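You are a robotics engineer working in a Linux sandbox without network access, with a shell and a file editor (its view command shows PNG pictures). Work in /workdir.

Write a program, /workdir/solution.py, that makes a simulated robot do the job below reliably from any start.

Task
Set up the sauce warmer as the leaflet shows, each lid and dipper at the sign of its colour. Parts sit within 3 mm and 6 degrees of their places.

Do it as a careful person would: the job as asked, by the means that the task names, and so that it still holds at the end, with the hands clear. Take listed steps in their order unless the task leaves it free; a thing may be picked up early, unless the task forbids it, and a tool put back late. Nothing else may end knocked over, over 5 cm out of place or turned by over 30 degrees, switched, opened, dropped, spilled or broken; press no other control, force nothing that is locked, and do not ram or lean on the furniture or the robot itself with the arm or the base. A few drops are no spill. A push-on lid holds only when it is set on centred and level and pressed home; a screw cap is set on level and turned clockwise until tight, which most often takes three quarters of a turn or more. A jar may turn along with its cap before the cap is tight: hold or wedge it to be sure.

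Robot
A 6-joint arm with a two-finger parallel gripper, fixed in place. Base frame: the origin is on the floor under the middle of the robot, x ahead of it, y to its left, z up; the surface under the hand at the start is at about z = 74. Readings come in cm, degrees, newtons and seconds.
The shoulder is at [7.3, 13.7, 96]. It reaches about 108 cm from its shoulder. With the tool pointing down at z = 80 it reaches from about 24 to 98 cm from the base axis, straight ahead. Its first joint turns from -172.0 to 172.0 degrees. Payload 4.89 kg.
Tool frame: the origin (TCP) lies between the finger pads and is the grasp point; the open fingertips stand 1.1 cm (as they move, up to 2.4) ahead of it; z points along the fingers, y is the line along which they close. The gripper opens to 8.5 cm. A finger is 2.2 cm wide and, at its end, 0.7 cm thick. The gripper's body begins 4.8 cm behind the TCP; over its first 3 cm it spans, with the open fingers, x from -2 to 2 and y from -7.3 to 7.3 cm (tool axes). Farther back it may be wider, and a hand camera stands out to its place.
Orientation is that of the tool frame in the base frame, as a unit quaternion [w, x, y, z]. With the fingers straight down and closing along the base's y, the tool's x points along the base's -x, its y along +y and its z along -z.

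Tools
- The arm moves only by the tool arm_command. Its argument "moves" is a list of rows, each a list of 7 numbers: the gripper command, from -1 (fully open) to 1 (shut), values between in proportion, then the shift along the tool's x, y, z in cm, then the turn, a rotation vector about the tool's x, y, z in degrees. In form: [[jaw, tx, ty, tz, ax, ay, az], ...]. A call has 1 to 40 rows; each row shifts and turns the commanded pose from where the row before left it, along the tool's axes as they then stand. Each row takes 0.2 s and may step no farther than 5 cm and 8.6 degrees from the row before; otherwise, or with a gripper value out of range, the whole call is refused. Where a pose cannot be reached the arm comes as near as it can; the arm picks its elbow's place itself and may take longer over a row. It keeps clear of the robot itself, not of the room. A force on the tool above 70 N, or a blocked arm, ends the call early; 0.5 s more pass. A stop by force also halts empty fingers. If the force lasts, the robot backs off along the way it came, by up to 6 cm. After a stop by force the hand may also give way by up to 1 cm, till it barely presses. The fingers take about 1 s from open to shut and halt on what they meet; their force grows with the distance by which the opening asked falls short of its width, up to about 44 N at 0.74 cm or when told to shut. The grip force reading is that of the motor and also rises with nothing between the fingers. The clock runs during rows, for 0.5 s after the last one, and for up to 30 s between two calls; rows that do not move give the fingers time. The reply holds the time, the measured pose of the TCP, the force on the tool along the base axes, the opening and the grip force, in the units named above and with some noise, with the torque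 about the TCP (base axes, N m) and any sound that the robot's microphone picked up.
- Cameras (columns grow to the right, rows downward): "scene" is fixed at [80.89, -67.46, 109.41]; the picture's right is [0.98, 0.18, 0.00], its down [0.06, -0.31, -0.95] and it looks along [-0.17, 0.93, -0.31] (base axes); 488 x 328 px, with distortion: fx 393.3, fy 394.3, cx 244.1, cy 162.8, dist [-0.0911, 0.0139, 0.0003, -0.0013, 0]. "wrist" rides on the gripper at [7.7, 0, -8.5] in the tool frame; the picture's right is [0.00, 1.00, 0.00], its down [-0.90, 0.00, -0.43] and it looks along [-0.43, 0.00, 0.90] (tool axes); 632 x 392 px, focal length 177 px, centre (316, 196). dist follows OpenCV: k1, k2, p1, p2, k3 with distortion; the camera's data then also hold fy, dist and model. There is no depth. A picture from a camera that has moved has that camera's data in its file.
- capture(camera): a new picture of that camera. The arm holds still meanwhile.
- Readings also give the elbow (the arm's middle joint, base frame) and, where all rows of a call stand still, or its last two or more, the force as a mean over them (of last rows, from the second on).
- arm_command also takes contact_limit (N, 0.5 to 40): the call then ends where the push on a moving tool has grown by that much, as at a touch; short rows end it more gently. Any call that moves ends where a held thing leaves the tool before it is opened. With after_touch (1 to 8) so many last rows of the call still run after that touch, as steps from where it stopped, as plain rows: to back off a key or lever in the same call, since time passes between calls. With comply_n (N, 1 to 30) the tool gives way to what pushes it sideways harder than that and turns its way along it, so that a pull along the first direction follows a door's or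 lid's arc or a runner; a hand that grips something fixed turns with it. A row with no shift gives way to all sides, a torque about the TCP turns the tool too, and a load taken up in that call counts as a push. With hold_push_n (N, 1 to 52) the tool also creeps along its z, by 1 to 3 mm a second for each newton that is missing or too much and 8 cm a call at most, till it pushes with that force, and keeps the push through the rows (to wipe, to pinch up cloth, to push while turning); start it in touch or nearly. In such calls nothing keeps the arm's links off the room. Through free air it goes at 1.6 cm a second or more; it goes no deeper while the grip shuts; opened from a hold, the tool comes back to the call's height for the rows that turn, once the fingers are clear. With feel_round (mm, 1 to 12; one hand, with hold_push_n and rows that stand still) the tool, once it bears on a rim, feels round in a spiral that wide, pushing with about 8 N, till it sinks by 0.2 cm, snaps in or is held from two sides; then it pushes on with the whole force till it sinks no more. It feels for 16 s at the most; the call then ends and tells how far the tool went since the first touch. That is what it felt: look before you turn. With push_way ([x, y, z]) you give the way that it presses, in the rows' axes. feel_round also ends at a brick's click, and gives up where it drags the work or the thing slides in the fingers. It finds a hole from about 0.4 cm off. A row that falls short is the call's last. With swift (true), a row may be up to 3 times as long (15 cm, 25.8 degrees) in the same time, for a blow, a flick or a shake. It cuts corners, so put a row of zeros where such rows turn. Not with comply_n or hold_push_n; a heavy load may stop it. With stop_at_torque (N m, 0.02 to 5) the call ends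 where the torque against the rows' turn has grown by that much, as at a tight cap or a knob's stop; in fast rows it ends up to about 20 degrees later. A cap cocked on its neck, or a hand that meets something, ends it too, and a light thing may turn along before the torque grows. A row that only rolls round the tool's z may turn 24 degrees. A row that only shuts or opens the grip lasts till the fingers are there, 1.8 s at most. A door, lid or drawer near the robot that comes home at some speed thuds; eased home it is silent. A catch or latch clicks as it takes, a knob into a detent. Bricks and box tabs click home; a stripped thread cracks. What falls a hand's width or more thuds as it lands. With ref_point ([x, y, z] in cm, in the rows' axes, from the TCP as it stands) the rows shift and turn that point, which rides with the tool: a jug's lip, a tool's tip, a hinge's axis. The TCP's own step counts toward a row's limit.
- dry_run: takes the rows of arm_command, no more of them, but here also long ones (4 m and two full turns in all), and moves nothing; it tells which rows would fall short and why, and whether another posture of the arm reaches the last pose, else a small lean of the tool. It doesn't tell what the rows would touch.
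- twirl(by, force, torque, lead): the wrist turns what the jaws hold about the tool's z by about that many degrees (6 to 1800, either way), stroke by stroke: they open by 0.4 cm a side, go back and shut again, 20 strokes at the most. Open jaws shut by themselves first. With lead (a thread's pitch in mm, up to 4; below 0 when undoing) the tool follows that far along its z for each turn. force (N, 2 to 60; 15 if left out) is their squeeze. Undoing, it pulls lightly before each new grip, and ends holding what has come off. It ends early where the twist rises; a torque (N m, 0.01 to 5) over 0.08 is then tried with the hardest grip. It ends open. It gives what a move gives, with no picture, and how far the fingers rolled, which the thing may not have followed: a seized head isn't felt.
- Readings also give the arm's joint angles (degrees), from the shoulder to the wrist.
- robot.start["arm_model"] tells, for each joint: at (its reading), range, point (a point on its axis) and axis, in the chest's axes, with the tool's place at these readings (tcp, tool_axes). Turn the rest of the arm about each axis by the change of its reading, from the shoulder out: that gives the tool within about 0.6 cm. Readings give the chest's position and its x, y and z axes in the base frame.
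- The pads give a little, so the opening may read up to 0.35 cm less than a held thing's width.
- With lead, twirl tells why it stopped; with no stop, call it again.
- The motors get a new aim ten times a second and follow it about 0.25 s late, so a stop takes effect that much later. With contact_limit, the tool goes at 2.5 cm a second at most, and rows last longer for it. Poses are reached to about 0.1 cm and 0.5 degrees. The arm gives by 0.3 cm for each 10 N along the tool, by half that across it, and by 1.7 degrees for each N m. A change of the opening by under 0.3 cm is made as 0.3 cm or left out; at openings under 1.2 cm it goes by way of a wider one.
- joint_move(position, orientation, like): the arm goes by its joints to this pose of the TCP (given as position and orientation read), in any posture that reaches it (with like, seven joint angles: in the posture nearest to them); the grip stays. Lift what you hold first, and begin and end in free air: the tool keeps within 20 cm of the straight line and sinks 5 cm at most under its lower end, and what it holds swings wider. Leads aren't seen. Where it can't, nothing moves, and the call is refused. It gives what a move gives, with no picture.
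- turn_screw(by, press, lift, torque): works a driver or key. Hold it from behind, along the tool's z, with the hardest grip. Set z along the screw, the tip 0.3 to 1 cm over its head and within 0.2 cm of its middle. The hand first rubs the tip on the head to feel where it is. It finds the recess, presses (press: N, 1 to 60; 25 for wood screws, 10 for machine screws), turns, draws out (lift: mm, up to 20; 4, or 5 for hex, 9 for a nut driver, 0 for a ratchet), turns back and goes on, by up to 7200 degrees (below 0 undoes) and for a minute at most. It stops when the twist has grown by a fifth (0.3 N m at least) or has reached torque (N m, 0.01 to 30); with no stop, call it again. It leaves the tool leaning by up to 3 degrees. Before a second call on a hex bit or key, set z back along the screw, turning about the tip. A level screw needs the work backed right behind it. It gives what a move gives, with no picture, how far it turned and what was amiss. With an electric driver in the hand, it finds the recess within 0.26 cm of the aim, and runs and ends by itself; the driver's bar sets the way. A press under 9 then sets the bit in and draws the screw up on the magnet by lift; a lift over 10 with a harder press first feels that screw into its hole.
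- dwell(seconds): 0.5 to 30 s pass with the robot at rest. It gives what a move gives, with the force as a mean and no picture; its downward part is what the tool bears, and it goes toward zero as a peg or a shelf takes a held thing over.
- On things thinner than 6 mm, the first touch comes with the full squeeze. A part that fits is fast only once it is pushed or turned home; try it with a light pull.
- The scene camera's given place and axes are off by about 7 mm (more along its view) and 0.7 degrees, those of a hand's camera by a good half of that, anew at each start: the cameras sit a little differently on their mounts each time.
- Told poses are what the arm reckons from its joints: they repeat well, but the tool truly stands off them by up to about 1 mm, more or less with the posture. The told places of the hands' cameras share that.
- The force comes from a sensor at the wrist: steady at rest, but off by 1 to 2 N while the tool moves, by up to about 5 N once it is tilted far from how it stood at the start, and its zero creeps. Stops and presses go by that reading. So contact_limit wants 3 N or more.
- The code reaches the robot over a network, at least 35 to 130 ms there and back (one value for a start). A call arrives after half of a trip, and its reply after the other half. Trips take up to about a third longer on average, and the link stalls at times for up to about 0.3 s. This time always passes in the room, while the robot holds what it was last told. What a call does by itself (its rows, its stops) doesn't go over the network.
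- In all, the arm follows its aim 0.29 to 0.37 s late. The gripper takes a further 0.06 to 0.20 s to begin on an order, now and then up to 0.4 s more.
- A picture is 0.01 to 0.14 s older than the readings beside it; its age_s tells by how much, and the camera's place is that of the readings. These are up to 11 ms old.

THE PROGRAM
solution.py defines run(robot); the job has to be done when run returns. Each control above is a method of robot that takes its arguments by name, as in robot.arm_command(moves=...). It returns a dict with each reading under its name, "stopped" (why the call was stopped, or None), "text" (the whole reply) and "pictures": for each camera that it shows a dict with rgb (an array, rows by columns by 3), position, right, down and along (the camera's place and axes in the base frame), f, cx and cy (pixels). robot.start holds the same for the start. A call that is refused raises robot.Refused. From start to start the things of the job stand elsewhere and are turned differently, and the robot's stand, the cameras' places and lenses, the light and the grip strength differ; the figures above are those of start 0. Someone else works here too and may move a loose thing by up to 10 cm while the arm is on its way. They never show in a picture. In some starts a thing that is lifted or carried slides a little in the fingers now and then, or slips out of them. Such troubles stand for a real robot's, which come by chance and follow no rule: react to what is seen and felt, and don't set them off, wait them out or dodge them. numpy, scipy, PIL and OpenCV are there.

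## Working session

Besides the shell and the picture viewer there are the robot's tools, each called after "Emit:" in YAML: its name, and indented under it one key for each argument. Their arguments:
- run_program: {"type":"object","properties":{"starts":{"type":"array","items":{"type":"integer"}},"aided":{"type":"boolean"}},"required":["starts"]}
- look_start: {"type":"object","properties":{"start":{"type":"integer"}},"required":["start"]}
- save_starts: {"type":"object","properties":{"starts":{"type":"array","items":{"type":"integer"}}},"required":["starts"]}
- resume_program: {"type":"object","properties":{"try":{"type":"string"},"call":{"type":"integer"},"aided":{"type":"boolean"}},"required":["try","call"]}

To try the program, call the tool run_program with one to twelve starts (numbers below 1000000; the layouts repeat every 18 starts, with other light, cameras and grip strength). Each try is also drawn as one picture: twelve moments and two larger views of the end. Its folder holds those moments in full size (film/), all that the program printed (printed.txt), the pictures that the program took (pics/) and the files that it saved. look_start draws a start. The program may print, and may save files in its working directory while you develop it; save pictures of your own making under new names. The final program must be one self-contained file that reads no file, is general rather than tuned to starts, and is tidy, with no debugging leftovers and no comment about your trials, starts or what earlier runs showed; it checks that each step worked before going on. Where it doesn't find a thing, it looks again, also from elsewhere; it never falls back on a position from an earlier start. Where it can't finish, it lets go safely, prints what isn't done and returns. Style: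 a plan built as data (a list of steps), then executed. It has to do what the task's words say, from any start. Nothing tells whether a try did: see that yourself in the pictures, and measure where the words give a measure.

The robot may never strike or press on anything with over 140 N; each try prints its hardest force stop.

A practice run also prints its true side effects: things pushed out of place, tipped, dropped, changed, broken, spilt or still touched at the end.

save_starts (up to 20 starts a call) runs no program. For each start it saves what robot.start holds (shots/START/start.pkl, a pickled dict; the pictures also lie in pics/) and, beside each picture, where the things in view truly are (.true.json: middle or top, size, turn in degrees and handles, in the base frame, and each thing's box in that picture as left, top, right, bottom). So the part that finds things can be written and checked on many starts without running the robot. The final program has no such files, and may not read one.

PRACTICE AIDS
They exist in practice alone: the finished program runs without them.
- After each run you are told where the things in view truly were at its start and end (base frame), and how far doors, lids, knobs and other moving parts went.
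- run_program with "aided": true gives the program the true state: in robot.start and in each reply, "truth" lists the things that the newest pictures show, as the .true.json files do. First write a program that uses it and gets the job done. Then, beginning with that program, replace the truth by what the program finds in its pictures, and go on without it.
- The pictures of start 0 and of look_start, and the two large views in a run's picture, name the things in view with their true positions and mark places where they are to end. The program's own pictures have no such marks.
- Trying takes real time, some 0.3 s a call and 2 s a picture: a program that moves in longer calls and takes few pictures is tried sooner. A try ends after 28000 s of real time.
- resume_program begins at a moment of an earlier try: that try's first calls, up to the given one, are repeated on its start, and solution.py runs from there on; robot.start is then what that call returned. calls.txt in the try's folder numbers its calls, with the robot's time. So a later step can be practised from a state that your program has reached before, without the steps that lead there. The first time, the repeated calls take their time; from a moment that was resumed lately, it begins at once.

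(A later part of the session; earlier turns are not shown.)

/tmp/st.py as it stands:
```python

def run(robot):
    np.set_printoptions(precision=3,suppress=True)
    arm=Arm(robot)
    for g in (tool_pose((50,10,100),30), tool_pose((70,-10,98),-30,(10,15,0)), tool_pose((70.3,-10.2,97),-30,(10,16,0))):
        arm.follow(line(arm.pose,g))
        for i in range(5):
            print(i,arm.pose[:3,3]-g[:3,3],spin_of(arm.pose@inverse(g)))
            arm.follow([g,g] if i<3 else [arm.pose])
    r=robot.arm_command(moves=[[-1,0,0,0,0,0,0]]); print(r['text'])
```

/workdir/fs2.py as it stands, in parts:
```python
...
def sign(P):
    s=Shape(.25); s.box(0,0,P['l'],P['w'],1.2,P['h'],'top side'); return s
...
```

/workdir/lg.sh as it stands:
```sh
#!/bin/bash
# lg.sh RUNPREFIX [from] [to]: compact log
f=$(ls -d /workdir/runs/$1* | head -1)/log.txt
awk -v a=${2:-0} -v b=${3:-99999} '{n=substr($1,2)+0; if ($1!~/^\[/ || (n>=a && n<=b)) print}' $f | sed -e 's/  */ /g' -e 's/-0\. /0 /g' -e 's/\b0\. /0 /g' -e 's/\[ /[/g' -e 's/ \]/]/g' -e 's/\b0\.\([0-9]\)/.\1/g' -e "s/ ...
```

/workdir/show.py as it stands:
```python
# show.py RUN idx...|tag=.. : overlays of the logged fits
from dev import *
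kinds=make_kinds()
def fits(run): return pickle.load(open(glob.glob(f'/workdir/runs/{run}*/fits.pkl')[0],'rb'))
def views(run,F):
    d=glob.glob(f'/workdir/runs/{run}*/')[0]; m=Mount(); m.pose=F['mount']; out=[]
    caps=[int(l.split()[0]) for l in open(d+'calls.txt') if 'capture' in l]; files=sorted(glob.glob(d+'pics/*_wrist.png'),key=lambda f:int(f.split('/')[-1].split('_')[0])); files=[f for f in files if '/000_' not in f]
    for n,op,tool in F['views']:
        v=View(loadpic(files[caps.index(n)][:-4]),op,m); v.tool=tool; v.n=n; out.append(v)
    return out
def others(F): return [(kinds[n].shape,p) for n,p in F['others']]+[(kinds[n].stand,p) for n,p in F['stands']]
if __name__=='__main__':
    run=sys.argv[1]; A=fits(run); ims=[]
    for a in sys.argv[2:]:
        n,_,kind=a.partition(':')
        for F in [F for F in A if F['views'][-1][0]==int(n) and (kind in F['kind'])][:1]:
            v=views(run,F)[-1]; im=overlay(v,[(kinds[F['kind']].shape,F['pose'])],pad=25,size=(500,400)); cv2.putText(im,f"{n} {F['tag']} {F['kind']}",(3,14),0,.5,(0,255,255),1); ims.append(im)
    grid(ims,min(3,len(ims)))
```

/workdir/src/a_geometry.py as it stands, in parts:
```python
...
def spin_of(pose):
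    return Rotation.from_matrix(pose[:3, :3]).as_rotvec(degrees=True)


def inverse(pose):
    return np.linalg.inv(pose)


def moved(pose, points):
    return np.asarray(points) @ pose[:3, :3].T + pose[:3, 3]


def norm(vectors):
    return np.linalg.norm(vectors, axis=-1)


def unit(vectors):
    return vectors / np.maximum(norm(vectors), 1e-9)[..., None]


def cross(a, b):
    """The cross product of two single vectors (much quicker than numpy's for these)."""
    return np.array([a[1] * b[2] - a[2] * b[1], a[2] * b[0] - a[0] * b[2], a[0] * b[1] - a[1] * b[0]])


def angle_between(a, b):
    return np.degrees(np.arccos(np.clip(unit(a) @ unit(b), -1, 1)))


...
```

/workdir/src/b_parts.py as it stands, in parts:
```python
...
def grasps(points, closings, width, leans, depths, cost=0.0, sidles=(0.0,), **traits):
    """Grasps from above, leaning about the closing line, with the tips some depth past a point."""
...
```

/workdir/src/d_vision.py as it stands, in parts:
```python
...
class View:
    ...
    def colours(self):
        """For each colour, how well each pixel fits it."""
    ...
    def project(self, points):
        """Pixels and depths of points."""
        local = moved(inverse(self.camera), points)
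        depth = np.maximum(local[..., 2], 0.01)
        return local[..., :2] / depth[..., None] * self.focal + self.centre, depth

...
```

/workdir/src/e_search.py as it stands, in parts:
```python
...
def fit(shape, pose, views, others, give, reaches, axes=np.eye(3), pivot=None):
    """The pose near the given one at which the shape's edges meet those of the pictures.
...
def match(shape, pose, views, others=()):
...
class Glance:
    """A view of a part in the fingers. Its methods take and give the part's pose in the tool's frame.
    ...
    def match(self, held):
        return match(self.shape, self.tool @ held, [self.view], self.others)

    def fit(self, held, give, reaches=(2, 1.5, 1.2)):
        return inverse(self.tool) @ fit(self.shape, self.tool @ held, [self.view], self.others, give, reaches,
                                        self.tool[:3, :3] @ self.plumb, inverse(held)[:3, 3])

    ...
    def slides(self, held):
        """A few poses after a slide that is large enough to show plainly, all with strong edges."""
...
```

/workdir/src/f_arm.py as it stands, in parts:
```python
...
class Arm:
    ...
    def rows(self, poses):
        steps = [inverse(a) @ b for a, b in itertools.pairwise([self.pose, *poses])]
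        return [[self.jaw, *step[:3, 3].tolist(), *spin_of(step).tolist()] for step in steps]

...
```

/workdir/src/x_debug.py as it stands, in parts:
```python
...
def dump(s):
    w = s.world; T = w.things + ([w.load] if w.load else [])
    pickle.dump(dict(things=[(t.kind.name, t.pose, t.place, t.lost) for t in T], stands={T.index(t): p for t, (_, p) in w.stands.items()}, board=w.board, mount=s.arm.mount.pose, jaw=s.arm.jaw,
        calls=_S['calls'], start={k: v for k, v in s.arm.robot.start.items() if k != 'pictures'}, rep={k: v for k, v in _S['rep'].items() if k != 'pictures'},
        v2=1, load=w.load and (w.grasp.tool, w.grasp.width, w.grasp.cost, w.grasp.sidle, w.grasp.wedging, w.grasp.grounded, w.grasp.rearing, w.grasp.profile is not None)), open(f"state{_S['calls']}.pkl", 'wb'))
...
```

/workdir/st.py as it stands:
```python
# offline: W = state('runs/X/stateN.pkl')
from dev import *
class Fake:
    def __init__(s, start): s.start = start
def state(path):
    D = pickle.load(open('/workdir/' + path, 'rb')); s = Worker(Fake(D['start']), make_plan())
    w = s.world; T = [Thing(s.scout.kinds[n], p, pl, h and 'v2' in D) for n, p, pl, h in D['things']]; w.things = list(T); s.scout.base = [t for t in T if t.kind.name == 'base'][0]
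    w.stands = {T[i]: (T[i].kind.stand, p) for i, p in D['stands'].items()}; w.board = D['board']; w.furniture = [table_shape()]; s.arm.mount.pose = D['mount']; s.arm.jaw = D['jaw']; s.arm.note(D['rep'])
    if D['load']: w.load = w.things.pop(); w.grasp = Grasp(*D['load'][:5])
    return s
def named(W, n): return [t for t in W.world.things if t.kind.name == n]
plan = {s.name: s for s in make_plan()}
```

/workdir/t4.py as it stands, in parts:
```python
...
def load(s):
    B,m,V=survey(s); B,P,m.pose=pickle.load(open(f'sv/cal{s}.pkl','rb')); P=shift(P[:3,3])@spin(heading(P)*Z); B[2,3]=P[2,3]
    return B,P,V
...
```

```bash
cd /workdir && ls runs | tail -8; ./lg.sh 043_start15 | grep -v " hold \|refit\|DRY\|search\|cands\|SITS.*True" | cut -c1-165
```

```text
040_start3
040_start8
041_start10
041_start2
042_start12
042_start7
043_start12
043_start15
[59] board [52.74 17.15 75.26] -44.4 mount [-.16 .04 -.53] [.11 -.3 .32] base [57.25 21.82 75.26] [0 0 -0.]
[59] left panel: pick at [20.8 10.8 4.6] tilt 0 cost .3 w0.5 lean 0/0 clr 1.9/3.0 hid .0
[76] home False [.04 -.02 1.79] stopped
[85] home False [.03 -.02 1.79] stopped
[86] CMD {'hold_push_n': 8, 'feel_round': 3} stopped in row 3: it sank and bears again, or is held from two sides| ['the tool went since the first touch: [.08, -.04,
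[89] SLID w0.53 e0.14 c1.0 s0.7 [-.04 0 -.17] [0 -.2 0] 
[89] home False [.06 .07 1.59] no stop
[95] SLID w0.48 e0.25 c1.0 s0.7 [.6 0 -.94] [0 4.4 0] 
[99] home False [-.01 -.05 2.63] stopped
[100] CMD {'hold_push_n': 8, 'feel_round': 3} stopped in row 3: it sank and bears again, or is held from two sides| ['the tool went since the first touch: [-.18, -.4
[103] SLID w0.48 e0.33 c1.0 s0.8 [-2.16 0 .74] [0 -16.9 0] 
[103] home False [.04 1.9 2.79] no stop
[111] home True [.06 -.02 -.06] stopped
[111] home True [.06 -.02 -.06] stopped
[114] right panel: pick at [20.8 -2. 4.6] tilt 0 cost .1 w0.5 lean 0/0 clr 1.6/3.0 hid .0
[128] home True [.04 -.02 .07] stopped
[131] top plate: pick at [-25.5 0 1.7] tilt 0 cost 3.0 w1.45 lean 43/43 clr .7/3.0 hid .3
[140] SLID w1.39 e0.81 c1.0 s0.2 [0 -.01 .37] [0 .4 -.1] 
[150] home True [-.09 -.03 -.13] stopped
[153] left pot: pick at [-43. 11.8 2.6] tilt 0 cost .0 w8.3 lean 0/0 clr 2.3/1.9 hid .0
[163] INJECT left pot [-30.7 9.4 12.5]
[164] TROUBLE the arm was stopped on its way: test drop [-30.7 9.5 12.5]
[187] examine pot True e0.74 c1.0 s1.5 [0 -.03 0] [0 0 -0.] | true [.06 -.12 -.24] tilt 0
[187] found again pot [-30.7 9.5 9.6] -> [-36.4 10. 2.6] tilt 0
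[206] left pot: pick at [-36.4 10. 2.6] tilt 0 cost .0 w8.3 lean 0/0 clr 3.0/2.4 hid .0
[222] home True [.05 -.02 .83] no stop
[225] middle pot: pick at [-43. -12.7 2.7] tilt 0 cost .0 w8.3 lean 0/0 clr 3.0/2.4 hid .0
[235] INJECT middle pot [-3.1 4.1 19.2]
[236] TROUBLE the arm was stopped on its way: test drop [-3.1 4.1 19.2]
[259] examine pot True e0.72 c1.0 s1.5 [.01 -.04 -.04] [0 0 0.] | true [-.03 -.11 -.16] tilt 0
[259] found again pot [-3.1 4.1 16.4] -> [-8.6 1.7 13.1] tilt 0
[278] middle pot: pick at [-8.6 1.7 13.1] tilt 0 cost .1 w8.3 lean 0/0 clr 3.0/2.4 hid .0
[296] home True [.09 -.04 .87] no stop
[299] right pot: pick at [-45.5 0 2.3] tilt 15 cost .3 w8.3 lean 15/0 clr 3.0/2.4 hid .0
[309] INJECT right pot [-13.7 3.1 19.6]
[310] TROUBLE the arm was stopped on its way: test drop [-13.7 3.1 19.6]
[333] examine pot True e0.78 c1.0 s1.3 [.01 -.01 .01] [.3 -1. 0] | true [-.08 -.13 -.26] tilt 17
[333] found again pot [-13.5 3.1 16.7] -> [-18.7 2.5 3.4] tilt 17
[352] right pot: pick at [-18.7 2.5 3.4] tilt 17 cost .3 w8.3 lean 17/0 clr 2.4/2.4 hid .0
[358] SIDESTEP [-1.45 -.37 0]
[362] SLID w8.40 e0.76 c1.0 s0.5 [1.02 -.02 .01] [-.2 11.4 0] | true [.05 -.12 -.19] tilt 28
[367] SLID w8.36 e0.58 c1.0 s0.5 [-.07 -.08 -.15] [.5 .3 -.1] | true [-.13 -.18 -.4] tilt 1
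[373] home True [-.1 .08 .79] no stop
[376] yellow lid: pick at [38.8 0 1.5] tilt 0 cost .6 w2.2 lean 0/0 clr 1.4/.9 hid .2
[386] CMD {} None | ['heard: thud']
[386] INJECT yellow lid [32.1 .7 21.2]
[387] TROUBLE the arm was stopped on its way: test drop [32.1 .7 21.2]
[410] examine yellow lid True e0.75 c1.0 s1.6 [.01 .01 0] [0 0 .1] | true [-.03 -.12 -.21] tilt 0
[410] found again yellow lid [32.2 .8 19.1] -> [36.2 .3 1.5] tilt 0
[429] yellow lid: pick at [36.2 .3 1.5] tilt 0 cost .8 w2.2 lean 0/0 clr 1.4/.9 hid .2
[444] home True [.01 0 -.03] stopped
[447] green lid: pick at [38.8 16.2 1.5] tilt 0 cost .5 w2.2 lean 0/0 clr 1.4/.9 hid .2
[457] INJECT green lid [3.2 6.5 17.9]
[458] TROUBLE the arm was stopped on its way: test drop [3.2 6.5 17.9]
[481] examine green lid True e0.66 c1.0 s1.7 [0 .01 .05] [0 0 -.1] | true [.01 -.1 -.24] tilt 0
[481] found again green lid [3.2 6.5 15.7] -> [7.7 7.7 12.2] tilt 0
[500] green lid: pick at [7.7 7.7 12.2] tilt 0 cost .5 w2.2 lean 0/0 clr 1.4/.9 hid .2
[517] home True [0 .01 -.14] stopped
[520] red lid: pick at [38.8 -11.5 1.5] tilt 0 cost .6 w2.2 lean 0/0 clr 1.4/.9 hid .2
[530] CMD {} None | ['heard: thud']
[530] INJECT red lid [30.7 -6.9 19.7]
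[531] TROUBLE the arm was stopped on its way: test drop [30.7 -6.9 19.7]
[551] examine red lid True e0.76 c1.0 s1.1 [-.01 0 0] [0 0 0.] | true [0 -.07 -.21] tilt 0
[551] found again red lid [30.6 -6.9 17.5] -> [35.5 -9.6 1.5] tilt 0
[570] red lid: pick at [35.5 -9.6 1.5] tilt 0 cost .6 w2.2 lean 0/0 clr 1.2/.9 hid .2
[587] home True [-.02 -.01 -.04] stopped
[590] yellow dipper: pick at [29.2 13.6 6.9] tilt 0 cost .1 w1.6 lean 0/0 clr 3.0/3.0 hid .1
[600] SLID w1.60 e0.63 c1.0 s0.3 [-.3 .06 0] [-.2 -1.5 -.3] | true [-.02 -.17 -.2] tilt 1
[602] CMD {} None | ['heard: thud']
[602] INJECT yellow dipper [-9.1 14.5 20.7]
[603] TROUBLE the arm was stopped on its way: test drop [-9.1 14.5 20.7]
[626] examine yellow dipper True e0.57 c1.0 s1.3 [.04 .01 .03] [0 0 5.8] | true [-.14 -.06 -.26] tilt 0
[626] found again yellow dipper [-9.1 13. 14.6] -> [-8.9 13. 8.8] tilt 0
[645] yellow dipper: pick at [-8.9 13. 8.8] tilt 0 cost .0 w1.2 lean 0/0 clr 3.0/3.0 hid .0
[661] home True [.07 -.03 .07] stopped
[664] green dipper: pick at [29.1 -.9 6.9] tilt 0 cost .1 w1.2 lean 0/0 clr 2.4/3.0 hid .0
[674] INJECT green dipper [23.2 3.3 23.6]
[675] TROUBLE the arm was stopped on its way: test drop [23.2 3.3 23.6]
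[698] examine green dipper True e0.59 c1.0 s1.7 [.11 .03 -.05] [-.4 .9 8.2] | true [-.13 .01 -.12] tilt 88
[698] found again green dipper [23.2 1.9 17.4] -> [31.3 5.2 1.7] tilt 89
[717] green dipper: pick at [31.3 5.2 1.7] tilt 89 cost 2.4 w3.6 lean 7/7 clr 1.1/2.1 hid .0
[723] SIDESTEP [1.44 -.4 0]
[740] examine green dipper True e0.66 c1.0 s1.7 [-.17 -.16 -.24] [.1 -.6 -6.3] | true [.1 -.18 -.23] tilt 88
[740] green dipper: pick at [-36.3 10.2 1.9] tilt 89 cost 3.6 w3.6 lean 49/40 clr .9/.9 hid .0
[753] SLID w3.60 e0.55 c1.0 s0.3 [.32 .01 -.07] [-.1 .2 .1] | true [.11 -.04 -.15] tilt 1
[765] examine green dipper True e0.50 c1.0 s1.4 [-.27 .2 .02] [-.2 0 -11.8] | true [.14 -.26 -.21] tilt 0
[765] green dipper: pick at [-24. 12.3 7.] tilt 0 cost .5 w1.6 lean 0/0 clr 3.0/3.0 hid .0
[779] SLID w1.60 e0.47 c1.0 s0.4 [.41 .01 -.61] [0 1.5 .2] | true [-.04 -.24 -.75] tilt 1
[783] no slide after all
[788] home False [.03 -.08 1.66] stopped
[792] no slide after all
[795] home False [-.05 .04 .58] stopped
[796] CMD {'hold_push_n': 8, 'feel_round': 3} None | ['the tool went since the first touch: [-.21, .03, -.24]']
[799] SLID w1.60 e0.53 c1.0 s0.4 [.07 .06 .38] [-.2 .3 .1] | true [.03 -.22 -.18] tilt 1
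[799] home False [-.3 -.1 1.07] no stop
[803] SLID w1.60 e0.48 c1.0 s0.4 [.39 .06 -.96] [-.3 1.6 -.3] | true [.06 -.37 -1.19] tilt 1
[809] home False [.08 .04 -.52] no stop
[810] CMD {'hold_push_n': 8, 'feel_round': 3} stopped in row 3: it sank and bears again, or is held from two sides| ['the tool went since the first touch: [-.18, .15
[813] SLID w1.56 e0.60 c1.0 s0.3 [-.35 -.11 -.7] [.5 -1.4 -.1] | true [-.04 .37 .51] tilt 6
[813] home False [-.05 -.24 .78] no stop
[818] home True [-.06 -.06 -.46] no stop
[819] home True [-.06 -.06 -.46] no stop
[822] red dipper: pick at [29.2 6.4 6.9] tilt 0 cost .1 w1.6 lean 0/0 clr 3.0/3.0 hid .0
[832] CMD {} None | ['heard: thud']
[832] INJECT red dipper [9. 14.5 20.8]
[833] TROUBLE the arm was stopped on its way: test drop [9. 14.5 20.8]
[856] examine red dipper True e0.60 c1.0 s1.7 [-.2 -.03 .01] [.2 -.3 -9.3] | true [.04 -.08 .05] tilt 96
[856] found again red dipper [9. 13.2 14.6] -> [14.3 13.7 3.2] tilt 98
[875] red dipper: pick at [14.3 13.7 3.2] tilt 98 cost 4.8 w1.2 lean 16/16 clr .9/1.1 hid .0
[882] CMD {} stopped in row 12: the held thing left the tool| []
[882] TROUBLE it slipped out of the fingers [18.5 16. 8.2]
[905] examine red dipper True e0.66 c1.0 s1.6 [-.01 -.02 .11] [-.3 -.7 -.7] | true [-.09 -.04 .03] tilt 96
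[905] found again red dipper [14.3 13.6 7.1] -> [14.4 13.3 3.2] tilt 98
[924] red dipper: pick at [14.4 13.3 3.2] tilt 98 cost 5.7 w1.2 lean 13/13 clr .8/1.2 hid .0
[939] no slide after all
[951] examine red dipper True e0.61 c1.0 s1.9 [.16 .74 -.09] [4.3 -6.8 -26.3] | true [-.06 -.2 -.15] tilt 90
[951] red dipper: pick at [33.2 4.7 1.5] tilt 90 cost 4.9 w3.6 lean 50/40 clr .5/.9 hid .0
[966] SLID w3.49 e0.48 c1.0 s0.3 [.1 .02 .19] [-.6 -.1 .4] | true [.12 -.02 .16] tilt 0
[978] examine red dipper True e0.52 c1.0 s1.4 [-.17 .21 .35] [-.1 .1 -10.4] | true [.21 -.09 -.21] tilt 0
[978] red dipper: pick at [-24.3 12. 7.] tilt 0 cost .1 w1.2 lean 0/0 clr 3.0/3.0 hid .0
[993] home False [-.01 .01 .56] stopped
[997] no slide after all
[1000] home False [.02 -.01 .56] stopped
[1001] CMD {'hold_push_n': 8, 'feel_round': 3} None | ['the tool went since the first touch: [-.08, .22, -.25]']
[1004] SLID w1.21 e0.60 c1.0 s0.3 [.11 .07 .26] [-.4 .5 .1] | true [-.02 -.06 -.19] tilt 1
[1004] home False [-.08 .12 1.17] no stop
[1009] home True [.05 -.01 .03] stopped
[1009] home True [.05 -.01 .03] stopped
[1012] yellow sign: pick at [29. -12.5 2.2] tilt 0 cost 2.5 w5.2 lean 12/12 clr 1.3/.8 hid .0
[1022] INJECT yellow sign [25.7 -11.7 11.6]
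[1023] TROUBLE the arm was stopped on its way: test drop [25.8 -11.7 11.6]
[1046] examine yellow sign True e0.60 c1.0 s1.7 [-.07 0 .18] [.7 179.5 .6] | true [-.14 -.12 -.22] tilt 15
[1046] found again yellow sign [25.7 -11.5 9.2] -> [28.8 -12.5 2.7] tilt 14
[1065] yellow sign: pick at [28.8 -12.5 2.7] tilt 14 cost 4.0 w5.2 lean 28/24 clr .9/.8 hid .0
[1075] SLID w5.20 e0.78 c1.0 s0.2 [-1. 0 -.39] [-.2 -13.7 .5] | true [-.09 -.63 -.09] tilt 15
[1080] SLID w5.20 e0.55 c1.0 s0.4 [.14 0 .58] [.2 3.4 -.2] | true [0 .49 -.06] tilt 15
[1084] SLID w5.20 e0.73 c1.0 s0.2 [-.19 0 .16] [.1 -2.2 -.2] | true [-.08 .51 .19] tilt 11
[1089] home True [.02 .06 -.38] stopped
[1101] examine yellow sign True e0.59 c1.0 s1.5 [.25 -1.87 -1.37] [-2. -110.1 -134.5] | true [-.01 -.23 -.07] tilt 70 inbase [-9.32 -6.06 2.8]
[1101] SITS yellow sign False [.35 -1.84 -1.37] [-2. -110.1 -134.5] | true [-.01 -.23 -.07] tilt 70 inbase [-9.32 -6.06 2.8]
[1101] TROUBLE no grasp is clear [-8.5 -3.2 15.8]
[1122] examine yellow sign True e0.70 c1.0 s2.0 [.07 .36 .34] [-1.9 -.8 1.] | true [0 .01 -.26] tilt 70
[1122] found again yellow sign [-9.3 .6 2.6] -> [-9.3 .3 2.8] tilt 76
[1122] yellow sign: pick at [-9.3 .3 2.8] tilt 76 cost 7.7 w5.2 lean 28/48 clr .3/2.0 hid .0
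[1129] SIDESTEP [2.1 -2.14 0]
[1133] SLID w5.20 e0.53 c1.0 s0.2 [.76 0 -.44] [.2 14. -.2] | true [-.05 .95 -.51] tilt 70
[1138] SLID w5.20 e0.66 c1.0 s0.3 [-.32 0 .08] [0 -4.5 .1] | true [0 -.15 -.83] tilt 8
[1150] examine yellow sign True e0.56 c1.0 s1.8 [-.08 -.15 -.65] [-.1 -.3 -.1] | true [.04 -.26 -.24] tilt 0
[1150] yellow sign: pick at [-36.1 10.1 2.2] tilt 0 cost 3.3 w5.2 lean 24/24 clr 2.0/.6 hid .0
[1165] SLID w5.20 e0.73 c1.0 s0.2 [-.97 0 -.38] [-.2 -15.7 .2] | true [-.04 .37 -.76] tilt 0
[1170] home True [-.04 .02 .35] stopped
[1182] examine yellow sign True e0.60 c1.0 s1.5 [.01 1.73 -1.58] [8.9 -108.4 140.4] | true [-.09 -.25 .24] tilt 68 inbase [-9.1 -6.15 2.9]
[1182] SITS yellow sign False [-.1 1.7 -1.58] [8.9 -108.4 140.4] | true [-.09 -.25 .24] tilt 68 inbase [-9.1 -6.15 2.9]
[1182] QUIT yellow sign no grasp is clear
[1182] green sign: pick at [29. -7. 2.2] tilt 0 cost 2.5 w5.2 lean 12/12 clr 1.3/.8 hid .0
[1192] INJECT green sign [3.2 -2.2 16.9]
[1193] TROUBLE the arm was stopped on its way: test drop [3.2 -2.2 16.9]
[1216] examine green sign True e0.56 c1.0 s1.9 [-.01 -.08 0] [0 0 -.1] | true [.02 -.09 -.25] tilt 0
[1216] found again green sign [3.2 -1.9 14.5] -> [7.6 -3. 2.2] tilt 0
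[1235] green sign: pick at [7.6 -3. 2.2] tilt 0 cost 3.5 w5.2 lean 45/45 clr 1.0/1.3 hid .0
[1250] home True [.04 .07 -.01] stopped
[1253] red sign: pick at [19.9 -12.5 2.2] tilt 0 cost 2.3 w5.2 lean 12/12 clr 1.3/.8 hid .0
[1263] INJECT red sign [9. -1.6 9.6]
[1264] TROUBLE the arm was stopped on its way: test drop [9. -1.6 9.6]
[1287] examine red sign True e0.57 c1.0 s1.5 [-.21 0 -.04] [0 0 1.5] | true [.44 -.2 .17] tilt 15
[1287] found again red sign [9. -1.3 7.2] -> [8.7 -1.3 4.2] tilt 0
[1306] red sign: pick at [8.7 -1.3 4.2] tilt 0 cost 3.4 w5.2 lean 45/45 clr 1.1/1.3 hid .0
[1310] TROUBLE not where it was: red sign [8.7 -6.8 10.7]
[1331] examine red sign True e0.57 c1.0 s1.5 [-.09 .02 .07] [0 0 1.3] | true [.33 -.21 .16] tilt 15
[1331] found again red sign [8.7 -1.3 4.2] -> [8.8 -1.3 4.2] tilt 0
[1352] END 2507s real, cpu 461s, clock 2702.4
```

```bash
cd /workdir && python show.py 043_start15 1073:sign 1075:sign 1080:sign 1084:sign 1161:sign 1165:sign; grep -n "^\[10[67][0-9]\]\|^\[11[56][0-9]\]" runs/043_start15/log.txt | cut -c1-200; cat t61.py
```

```text
320:[1065]   SITS yellow lid True [-0.02  0.03 -0.08] [-0.1 -0.1  0. ] | true [ 0.01 -0.19 -0.22] tilt 0 inbase [-9.06 -1.04 11.6 ]
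321:[1065]   SITS green lid True [ 0.04 -0.   -0.1 ] [-0.6  0.6 -0. ] | true [-0.01 -0.09 -0.21] tilt 0 inbase [-0.08 -0.92 11.6 ]
322:[1065]   SITS red lid True [ 0.11  0.16 -0.06] [-0.1 -0.1  0. ] | true [-0.01 -0.07 -0.25] tilt 0 inbase [ 8.76 -0.94 11.6 ]
323:[1065]   SITS yellow dipper True [-0.03  0.03 -0.05] [ 0.3 -1.5  0.3] | true [-0.06 -0.12 -0.17] tilt 0 inbase [-9.12  6.6   8.8 ]
324:[1065]   SITS green dipper True [ 0.07 -0.06 -0.04] [-0.3 -0.3  2.3] | true [-0.04 -0.05 -0.18] tilt 0 inbase [-0.    6.58  8.8 ]
325:[1065]   refit red dipper True e0.52 c1.0 s2.3 [ 0.01 -0.04  0.02] [-0.6 -0.   1.6]
326:[1065]   SITS red dipper True [ 0.08 -0.01  0.01] [-0.1 -1.2  2.3] | true [ 0.   -0.05 -0.23] tilt 0 inbase [9.05 6.62 8.8 ]
327:[1065] yellow sign: pick at [ 28.8 -12.5   2.7] tilt 14 cost 4.0 w5.2 lean 28/24 clr 0.9/0.8 hid 0.0
328:[1075]   SLID w5.20 e0.78 c1.0 s0.2 [-1.   -0.   -0.39] [ -0.2 -13.7   0.5] | true [-0.09 -0.63 -0.09] tilt 15
347:[1150]   search yellow sign 3 ['e0.55 c1.0 s1.8'] 0s
348:[1150]   cands ['e0.56 c1.0 s1.8 [-36.1  10.1   2.2] t0', 'e0.56 c1.0 s1.8 [-36.1  10.1   2.2] t179', 'e0.55 c1.0 s1.8 [-36.1  10.1   2.2] t0']
349:[1150]   examine yellow sign True e0.56 c1.0 s1.8 [-0.08 -0.15 -0.65] [-0.1 -0.3 -0.1] | true [ 0.04 -0.26 -0.24] tilt 0
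350:[1150] yellow sign: pick at [-36.1  10.1   2.2] tilt 0 cost 3.3 w5.2 lean 24/24 clr 2.0/0.6 hid 0.0
351:[1160]   hold w5.20 e0.67 c1.0 s0.4 [-0.01 -0.04 -0.23] [0.3 0.5 0.1] | true [-0.02 -0.08 -0.43] tilt 0
352:[1165]   SLID w5.20 e0.73 c1.0 s0.2 [-0.97  0.   -0.38] [ -0.2 -15.7   0.2] | true [-0.04  0.37 -0.76] tilt 0
353:[1165]   refit base True e0.56 c1.0 s0.1 [-0.11  0.15 -0.  ] [0.  0.  0.1]
354:[1167]   hold w5.20 e0.69 c1.0 s0.3 [0. 0. 0.] [-0. -0.  0.] | true [-0.04  0.52 -0.52] tilt 16
355:[1167]   refit base True e0.58 c1.0 s0.1 [-0.02 -0.12 -0.  ] [ 0.  -0.  -0.7]
# gains of the panel slides that were taken
from st import *
import show
K=make_kinds(); prof=panel_shape(faces=False)
for d in sorted(glob.glob('runs/03[3-9]*')+glob.glob('runs/04*')):
    run=d[5:]
    try: A=show.fits(run)
    except Exception: continue
    if 'resum' in run: continue
    for F in A:
        if F['tag']=='hold' and F['kind']=='panel' and gap(F['before'],F['pose'])[0]>.16 and F['views'][0][1]<1:
            n,op,tool=F['views'][0]; F['views']=[(n-2,op,raised(tool,-1.5)),(n,op,tool)]
            try: V=show.views(run,F)
            except Exception: continue
            G=[Glance(prof,v,v.tool,show.others(F)) for v in V]; held=inverse(tool)@F['before']; slid=inverse(tool)@F['pose']; sl=slid@inverse(held)
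            still=np.mean([g.match(g.fit(held,(0.02,0.02,0.04,0.3,0.4,0.3),[1.2])).edges for g in G]); m=[g.match(slid).edges for g in G]
            print(run,n,sl[:3,3].round(2),spin_of(sl)[1].round(1),f'still {still:.2f} slid {m[0]:.2f} {m[1]:.2f} gain {np.mean(m)-still:.2f} doubt {G[0].doubt(sl[:3,3],norm(spin_of(sl))):.2f}')
```

View /workdir/v/a.png

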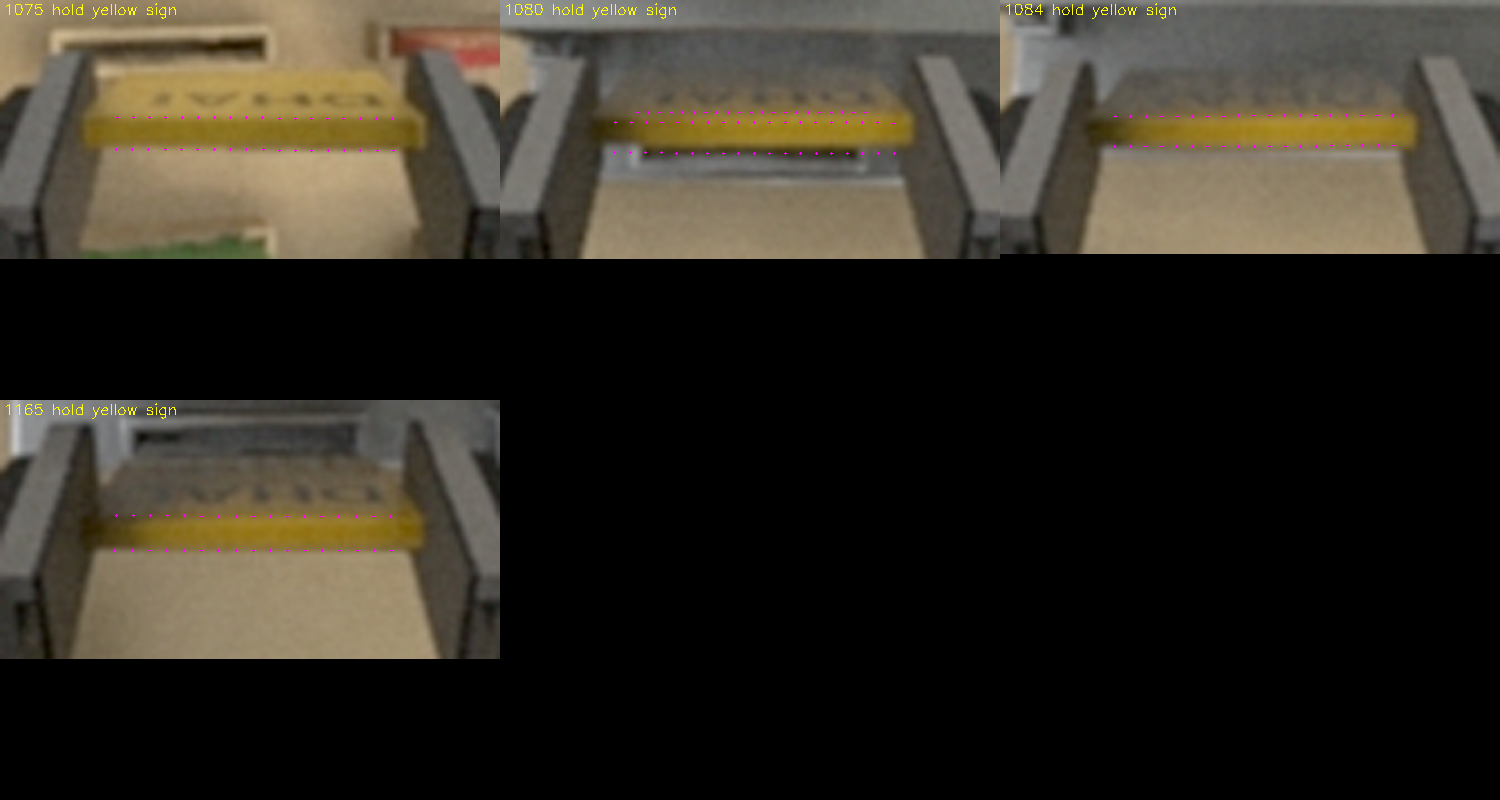

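```bash
cd /workdir && cat t45.py; echo ------; cat t47.py; echo ------; cat t48.py; echo -----; cat st.py; echo ----; cat dev.py | head -60; du -sh runs; df -h . | tail -1
```

```text
# replay of non-fresh hold checks against the truth: errors of held, of the logged choice and of the present code
from show import *
import re
tot=collections.defaultdict(lambda:np.zeros(4))
for run in sys.argv[1:]:
    A=[F for F in fits(run) if F['tag']=='hold']; TR={}
    for l in open(glob.glob(f'runs/{run}*/log.txt')[0]):
        m=re.match(r'\[(\d+)\]\s+(hold|SLID).*true \[([^\]]*)\]',l)
        if m: TR[int(m[1])]=np.array(m[3].split(),float)
    for k,F in enumerate(A):
        n=F['views'][-1][0]; K=kinds[F['kind']]; sh=K.grasps[0].profile or K.shape
        if k==0 or A[k-1]['step']!=F['step'] or not sh.dyed or n-A[k-1]['views'][-1][0]>14 or n not in TR: continue
        v=views(run,F)[-1]; held=inverse(A[k-1]['views'][-1][2])@A[k-1]['pose']; R=[p for n_,p in F['others'] if n_=='base'][0][:3,:3]
        true=moved(F['pose'],sh.middle)+R@TR[n]+.22*Z
        g=Glance(sh,v,v.tool,[(kinds[n_].shape,p) for n_,p in F['others']]); new=likeliest_hold(held,g.slides(held),[g]); old=inverse(v.tool)@F['pose']
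        E=[norm(moved(v.tool@o,sh.middle)-true) for o in (held,old,new)]; tot[F['kind'].split()[-1]]+=[1,*np.square(E)]
        if max(E[1:])>.3 or abs(E[1]-E[2])>.12:
            f=lambda o:f"{(o@inverse(held))[2,3]:.2f} {spin_of(o@inverse(held))[1]:.1f} e{g.match(o).edges:.2f} v{g.cover(o).sum()/len(g.cover(held)):.2f}"
            print(run[-2:],n,F['kind'],np.round(E,2),'held',f(held)[9:],'| OLD',f(old),'| NEW',f(new) if new is not held else '-')
for k,v in tot.items(): print(k,int(v[0]),np.sqrt(v[1:]/v[0]))
------
# cache for tuning of the hold merit
from show import *
import re
out=[]
for run in sys.argv[1:]:
    A=[F for F in fits(run) if F['tag']=='hold']; TR={}
    for l in open(glob.glob(f'runs/{run}*/log.txt')[0]):
        m=re.match(r'\[(\d+)\]\s+(hold|SLID).*true \[([^\]]*)\] tilt (\S+)',l)
        if m: TR[int(m[1])]=np.array(m[3].split(),float),float(m[4])
    for k,F in enumerate(A):
        n=F['views'][-1][0]; K=kinds[F['kind']]; sh=K.grasps[0].profile or K.shape
        if k==0 or A[k-1]['step']!=F['step'] or not sh.dyed or n-A[k-1]['views'][-1][0]>14 or n not in TR: continue
        v=views(run,F)[-1]; held=inverse(A[k-1]['views'][-1][2])@A[k-1]['pose']; R=[p for n_,p in F['others'] if n_=='base'][0][:3,:3]
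        true=moved(F['pose'],sh.middle)+R@TR[n][0]+.22*Z
        g=Glance(sh,v,v.tool,[(kinds[n_].shape,p) for n_,p in F['others']])
        rows=[]
        for i,o in enumerate([g.fit(held,(0.02, 0.02, 0.04, 0.3, 0.4, 0.3), [1.2])]+g.slides(held)):
            s=o@inverse(held); c=(g.cover(o)+1)/2; oo=held if i==0 else o
            rows.append((norm(moved(v.tool@oo,sh.middle)-true),g.match(o).edges,c.sum(),len(c),0 if i==0 else g.doubt(s[:3,3],norm(spin_of(s))),s[2,3],spin_of(s)[1],angle_between((v.tool@oo)[:3,2],Z)))
        out.append((run[-2:],n,F['kind'],TR[n][1],np.array(rows)))
pickle.dump(out,open('sv/holdcache.pkl','wb'))
------
import pickle,numpy as np,sys,itertools
np.set_printoptions(precision=2,suppress=True,linewidth=160)
D=pickle.load(open('sv/holdcache.pkl','rb'))
def choose(r,w,b,d,we=1):
    m=we*r[:,1]+w*(r[:,2]-b*r[:,3])/max(r[0,3],300)-d*r[:,4]; return m.argmax(),m
if __name__=='__main__':
  for kind in ('dipper','sign','lid'):
    S=[x for x in D if kind in x[2]]; print(kind,len(S),'still',np.sqrt(np.mean([x[4][0,0]**2 for x in S])).round(3),'oracle',np.sqrt(np.mean([x[4][:,0].min()**2 for x in S])).round(3))
    for d in (1,1.5):
      for w in (0,1,2,3,5):
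        print(' d',d,'w',w,[ (np.sqrt(np.mean([x[4][choose(x[4],w,b,d)[0],0]**2 for x in S])).round(3).item(), sum(x[4][choose(x[4],w,b,d)[0],0]>x[4][0,0]+.15 for x in S).item()) for b in (.1,.2,.3,.4,.5)])
-----
# offline: W = state('runs/X/stateN.pkl')
from dev import *
class Fake:
    def __init__(s, start): s.start = start
def state(path):
    D = pickle.load(open('/workdir/' + path, 'rb')); s = Worker(Fake(D['start']), make_plan())
    w = s.world; T = [Thing(s.scout.kinds[n], p, pl, h and 'v2' in D) for n, p, pl, h in D['things']]; w.things = list(T); s.scout.base = [t for t in T if t.kind.name == 'base'][0]
    w.stands = {T[i]: (T[i].kind.stand, p) for i, p in D['stands'].items()}; w.board = D['board']; w.furniture = [table_shape()]; s.arm.mount.pose = D['mount']; s.arm.jaw = D['jaw']; s.arm.note(D['rep'])
    if D['load']: w.load = w.things.pop(); w.grasp = Grasp(*D['load'][:5])
    return s
def named(W, n): return [t for t in W.world.things if t.kind.name == n]
plan = {s.name: s for s in make_plan()}
----
import glob,pickle,sys,json,time
for f in sorted(glob.glob('/workdir/src/[a-s]_*.py')): exec(compile(open(f).read(),f,'exec'))
np.set_printoptions(precision=2,suppress=True,linewidth=160)
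def loadpic(base):
    j=json.load(open(base+'.json')); j['rgb']=cv2.imread(base+'.png')[:,:,::-1].copy(); return j
def truth(s):
    T=[]
    for c in ('scene','wrist'):
        for t in json.load(open(f'/workdir/shots/{s%18}/pics/000_{c}.true.json'))['things']:
            if not any(u['centre']==t['centre'] for u in T): T.append(t)
    return T
def true_board(s):
    t=[t for t in truth(s) if t['name'].startswith('red sambal')][0]
    g=[t for t in truth(s) if t['name'].startswith('yellow dhal')][0]
    return shift(*t['centre'][:2],75)@spin(t['yaw']*Z)@shift(-20,12.5,0)
def overlay(v,bodies,s=4,pad=12,size=None,crop=True):
    uv=np.vstack([v.project(moved(pose,v.edges_of(shape,pose,[])[0]))[0] for shape,pose in bodies])
    if crop and len(uv): l,t_=np.maximum(uv.min(0)-pad,0).astype(int); r,b=(uv.max(0)+pad).astype(int)
    else: l=t_=0; r=b=1000
    im=v.rgb[t_:b,l:r,::-1]
    if size: s=min(size[0]/im.shape[1],size[1]/im.shape[0])
    im=cv2.resize((255*(im/255.)**.7).astype(np.uint8),None,fx=s,fy=s,interpolation=cv2.INTER_CUBIC)
    for u in uv: cv2.circle(im,tuple(int(x) for x in ((u-[l,t_]+.5)*s-.5).round()),1 if s>2.6 else 0,(255,0,255),-1)
    if size:
        o=np.zeros((size[1],size[0],3),np.uint8); h,w=im[:size[1],:size[0]].shape[:2]; o[:h,:w]=im[:h,:w]; im=o
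    return im
def grid(ims,cols,out='/workdir/v/a.png'):
    ims=list(ims)
    while len(ims)%cols: ims.append(ims[0]*0)
    cv2.imwrite(out,np.vstack([np.hstack(ims[i:i+cols]) for i in range(0,len(ims),cols)]))
def survey(s):
    d=pickle.load(open(f'/workdir/sv/{s}.pkl','rb')); m=Mount()
    return d['B'],m,{tag:[View(p,w,m) for t,p,w in d['out'] if t==tag] for tag in ('high','survey','cal')}
2.7G	runs
/dev/vda        252G  4.3G   77G   6% /
```

```bash
cd /workdir && for d in runs/03[3-9]* runs/04*; do [ -f $d/log.txt ] && grep -H "SLID" $d/log.txt | grep "true" | sed -e 's/runs\///; s/\/log.txt//' -e 's/  */ /g' -e 's/-0\. /0 /g' -e 's/\b0\. /0 /g' -e 's/\[ /[/g' -e 's/ \]/]/g' -e 's/\b0\.\([0-9]\)/.\1/g'; done | grep -v "w1.3[0-9]\|w1.4[0-9]" | wc -l; ls runs/043_start15 | head -20; ls runs/043_start15/pics | head; head -c 600 runs/043_start15/pics/$(ls runs/043_start15/pics | grep json | sed -n 30p)
```

```text
159
calls.txt
film
film.png
fits.pkl
log.txt
pics
printed.txt
solution.py
state1012.pkl
state1023.pkl
state1065.pkl
state1101.pkl
state1122.pkl
state114.pkl
state1150.pkl
state1182.pkl
state1193.pkl
state1235.pkl
state1253.pkl
state1264.pkl
000_scene.json
000_scene.png
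000_wrist.json
000_wrist.png
003_wrist.json
003_wrist.png
007_wrist.json
007_wrist.png
010_wrist.json
010_wrist.png
{"position": [82.59, -9.71, 81.57], "right": [-0.9201, -0.3911, 0.0188], "down": [-0.0766, 0.2268, 0.9709], "along": [-0.3841, 0.8919, -0.2388], "f": 176.9, "cx": 316.0, "cy": 196.0, "age_s": 0.015}
```

```bash
cd /workdir && cat > t62.py <<'EOF'
# cache of all hold checks with truth, for tuning the merit (two views where there were two)
from show import *
import re
def faces(g,held):
    if not g.shape.dyed: return np.zeros((0,3))
    colour,doubt,c=g.shape.dyed; c=moved(g.tool@held,c); n=len(c)//2
    order=[0,1,3,2] if n==4 else list(range(n))
    F=[c[order],c[[n+i for i in order]]]+[c[[a,b,b+n,a+n]] for a,b in zip(order,order[1:]+order[:1])]
    out=[]
    for f in F:
        nn=unit(cross(f[1]-f[0],f[2]-f[1])); nn*=np.sign(nn@(f.mean(0)-c.mean(0))); cs=nn@unit(g.view.eye-f.mean(0))
        if cs>0:
            m=cv2.fillConvexPoly(np.zeros(g.view.free.shape,np.uint8),np.int32(16*g.view.project(f)[0]),1,shift=4)
            v=g.view.colours[colour][m*g.view.free>0]; out.append((cs,len(v),v.sum()))
    return np.array(out).reshape(-1,3)
out=[]
for d in sorted(glob.glob('runs/03[3-9]*')+glob.glob('runs/04*'))[int(sys.argv[1])::2]:
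    run=d[5:]
    try: A=[F for F in fits(run) if F['tag']=='hold']; views(run,A[0])
    except Exception as e: print(run,'skip'); continue
    TR={}; two=set()
    for l in open(d+'/log.txt'):
        m=re.match(r'\[(\d+)\]\s+(hold|SLID).*true \[([^\]]*)\] tilt (\S+)',l)
        if m: TR[int(m[1])]=np.array(m[3].split(),float),float(m[4])
    for k,F in enumerate(A):
        n,op,tool=F['views'][-1]; K=kinds[F['kind']]; sh=K.grasps[0].profile if op<1 and K.name=='panel' else K.shape
        if K.name=='plate' or n not in TR: continue
        try: v=views(run,F)[-1]
        except Exception: continue
        fresh=k==0 or A[k-1]['step']!=F['step'] or n-A[k-1]['views'][-1][0]>14
        if fresh: continue
        held=inverse(A[k-1]['views'][-1][2])@A[k-1]['pose']; R=[p for n_,p in F['others'] if n_=='base'][0][:3,:3]
        true=moved(F['pose'],K.shape.middle)+R@TR[n][0]+.22*Z
        g=Glance(sh,v,v.tool,others(F)); rows=[]; FF=[]
        for i,o in enumerate([g.fit(held,(0.02, 0.02, 0.04, 0.3, 0.4, 0.3), [1.2])]+g.slides(held)):
            s=o@inverse(held); oo=held if i==0 else o; m=g.match(o); FF.append(faces(g,o))
            rows.append((norm(moved(v.tool@oo,K.shape.middle)-true),m.edges,m.shown,0 if i==0 else g.doubt(s[:3,3],norm(spin_of(s))),*(s[:3,3]@g.plumb)[[0,2]],spin_of(s)[1],angle_between((v.tool@oo)[:3,2],Z)))
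        out.append((run,n,F['kind'],op,TR[n][1],np.array(rows),FF))
    print(run,len(out),flush=True)
pickle.dump(out,open(f'sv/hc{sys.argv[1]}.pkl','wb'))
EOF
(time python t62.py 0 > v/l0 2>&1 &  python t62.py 1 > v/l1 2>&1; wait) 2>&1 | tail -3; tail -n 3 v/l0 v/l1
```

```text
real	2m37.354s
user	2m33.730s
sys	0m1.097s
==> v/l0 <==
041_start2 333
042_start7 335
043_start15 378

==> v/l1 <==
041_start10 354
042_start12 skip
043_start12 384
```

```bash
cd /workdir && cat > t63.py <<'EOF'
import pickle,numpy as np,sys,itertools
np.set_printoptions(precision=2,suppress=True,linewidth=190)
D=pickle.load(open('sv/hc0.pkl','rb'))+pickle.load(open('sv/hc1.pkl','rb'))
def ramp(v,a,b): return np.clip((v-a)/(b-a),0,1)
def merits(x,doubt,lo,hi,chance,gain=1.4,dd=1):
    r,FF=x[5],x[6]; area=max(FF[0][:,1].sum(),300); m=[]
    for row,F in zip(r,FF):
        d=doubt*ramp(F[:,0],lo,hi); e=row[1]
        if chance is not None and row[2]<r[0,2]: e=(e*row[2]+min(chance,e)*(r[0,2]-row[2]))/r[0,2]
        m.append(e+((gain+d)*F[:,2]-d*F[:,1]).sum()/area-dd*row[3])
    return np.array(m)
def ev(S,*a,**k):
    E=np.array([x[5][merits(x,*a,**k).argmax(),0] for x in S]); s=np.array([x[5][0,0] for x in S]); o=np.array([x[5][:,0].min() for x in S])
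    return f"{np.sqrt(np.mean(E**2)):.3f}/{(E>s+.15).sum()}/{((E>o+.2)&(E>=s-.05)&(E<=s+.15)).sum()}"
if __name__=='__main__':
  for kind,ds in (('dipper',(0,.3,.6,1,2)),('sign',(0,.6,1,2)),('lid',(0,.6,2)),('pot',(0,)),('candle',(0,)),('panel',(0,))):
    S=[x for x in D if kind in x[2]]; print(kind,len(S),'still',np.sqrt(np.mean([x[5][0,0]**2 for x in S])).round(3),'oracle',np.sqrt(np.mean([x[5][:,0].min()**2 for x in S])).round(3))
    for d in ds:
        for lo,hi in ((-1,0),(.2,.5),(.35,.7))[:3 if d else 1]:
            print('  d',d,lo,hi,[ev(S,d,lo,hi,c) for c in (None,.3,0)], [ev(S,d,lo,hi,.3,dd=dd) for dd in (1.5,2,3)])
EOF
python t63.py
```

```text
dipper 213 still 0.566 oracle 0.407
  d 0 -1 0 ['0.560/17/22', '0.561/17/22', '0.560/15/23'] ['0.545/8/29', '0.538/6/31', '0.541/2/36']
  d 0.3 -1 0 ['0.534/12/24', '0.531/11/23', '0.530/10/23'] ['0.534/7/28', '0.537/5/32', '0.547/3/37']
  d 0.3 0.2 0.5 ['0.534/12/24', '0.531/11/23', '0.530/10/23'] ['0.534/7/28', '0.537/5/32', '0.547/3/37']
  d 0.3 0.35 0.7 ['0.534/12/24', '0.531/11/23', '0.531/10/23'] ['0.532/7/28', '0.533/5/31', '0.547/3/37']
  d 0.6 -1 0 ['0.520/10/21', '0.518/9/22', '0.520/7/24'] ['0.522/7/25', '0.531/5/31', '0.545/3/36']
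  d 0.6 0.2 0.5 ['0.524/11/21', '0.524/11/21', '0.520/7/24'] ['0.522/7/25', '0.531/5/31', '0.545/3/36']
  d 0.6 0.35 0.7 ['0.550/16/18', '0.549/15/19', '0.548/14/19'] ['0.528/8/24', '0.531/5/31', '0.545/3/36']
  d 1 -1 0 ['0.573/21/18', '0.561/18/19', '0.551/15/19'] ['0.533/11/23', '0.533/6/27', '0.541/4/33']
  d 1 0.2 0.5 ['0.568/20/18', '0.558/17/19', '0.546/14/19'] ['0.535/11/23', '0.528/5/27', '0.536/3/33']
  d 1 0.35 0.7 ['0.657/40/16', '0.644/36/16', '0.619/29/18'] ['0.570/17/21', '0.561/12/26', '0.543/4/33']
  d 2 -1 0 ['0.743/57/17', '0.735/55/17', '0.691/48/17'] ['0.659/38/20', '0.619/27/22', '0.538/8/27']
  d 2 0.2 0.5 ['0.764/58/16', '0.751/55/16', '0.705/48/17'] ['0.710/41/19', '0.645/30/21', '0.550/9/27']
  d 2 0.35 0.7 ['0.820/72/16', '0.805/70/16', '0.780/65/16'] ['0.764/59/17', '0.730/50/18', '0.646/29/25']
sign 160 still 0.26 oracle 0.224
  d 0 -1 0 ['0.271/13/2', '0.271/13/2', '0.271/13/2'] ['0.265/9/4', '0.263/6/5', '0.254/2/5']
  d 0.6 -1 0 ['0.261/5/6', '0.266/6/6', '0.261/6/5'] ['0.265/6/6', '0.252/2/5', '0.251/1/5']
  d 0.6 0.2 0.5 ['0.255/6/4', '0.259/7/4', '0.259/7/4'] ['0.257/6/4', '0.252/3/4', '0.251/1/5']
  d 0.6 0.35 0.7 ['0.253/5/4', '0.258/6/4', '0.258/6/4'] ['0.257/6/4', '0.252/3/4', '0.251/1/5']
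  d 1 -1 0 ['0.266/6/6', '0.266/6/6', '0.262/5/6'] ['0.259/3/6', '0.255/1/6', '0.255/1/6']
  d 1 0.2 0.5 ['0.258/6/4', '0.258/6/4', '0.258/6/4'] ['0.251/3/4', '0.247/1/4', '0.247/1/4']
  d 1 0.35 0.7 ['0.257/6/4', '0.257/6/4', '0.257/6/4'] ['0.255/4/4', '0.250/2/4', '0.247/1/4']
  d 2 -1 0 ['0.258/2/6', '0.258/2/6', '0.258/2/6'] ['0.257/2/6', '0.257/2/6', '0.254/0/6']
  d 2 0.2 0.5 ['0.250/2/4', '0.250/2/4', '0.250/2/4'] ['0.249/2/4', '0.249/2/4', '0.245/0/4']
  d 2 0.35 0.7 ['0.250/2/4', '0.250/2/4', '0.250/2/4'] ['0.249/2/4', '0.249/2/4', '0.248/1/4']
lid 103 still 0.152 oracle 0.148
  d 0 -1 0 ['0.153/0/0', '0.153/0/0', '0.153/0/0'] ['0.152/0/0', '0.152/0/0', '0.152/0/0']
  d 0.6 -1 0 ['0.152/0/0', '0.152/0/0', '0.152/0/0'] ['0.152/0/0', '0.152/0/0', '0.152/0/0']
  d 0.6 0.2 0.5 ['0.152/0/0', '0.152/0/0', '0.152/0/0'] ['0.152/0/0', '0.152/0/0', '0.152/0/0']
  d 0.6 0.35 0.7 ['0.152/0/0', '0.152/0/0', '0.152/0/0'] ['0.152/0/0', '0.152/0/0', '0.152/0/0']
  d 2 -1 0 ['0.152/0/0', '0.152/0/0', '0.152/0/0'] ['0.152/0/0', '0.152/0/0', '0.152/0/0']
  d 2 0.2 0.5 ['0.282/1/0', '0.282/1/0', '0.282/1/0'] ['0.282/1/0', '0.152/0/0', '0.152/0/0']
  d 2 0.35 0.7 ['0.225/1/0', '0.225/1/0', '0.152/0/0'] ['0.152/0/0', '0.152/0/0', '0.152/0/0']
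pot 118 still 0.16 oracle 0.143
  d 0 -1 0 ['0.147/0/1', '0.147/0/1', '0.147/0/1'] ['0.147/0/1', '0.147/0/1', '0.152/0/2']
candle 167 still 0.146 oracle 0.139
  d 0 -1 0 ['0.204/2/0', '0.197/2/0', '0.181/2/0'] ['0.191/2/0', '0.191/2/0', '0.177/1/0']
panel 1 still 35.868 oracle 35.725
  d 0 -1 0 ['35.868/0/0', '35.868/0/0', '35.868/0/0'] ['35.868/0/0', '35.868/0/0', '35.868/0/0']
```

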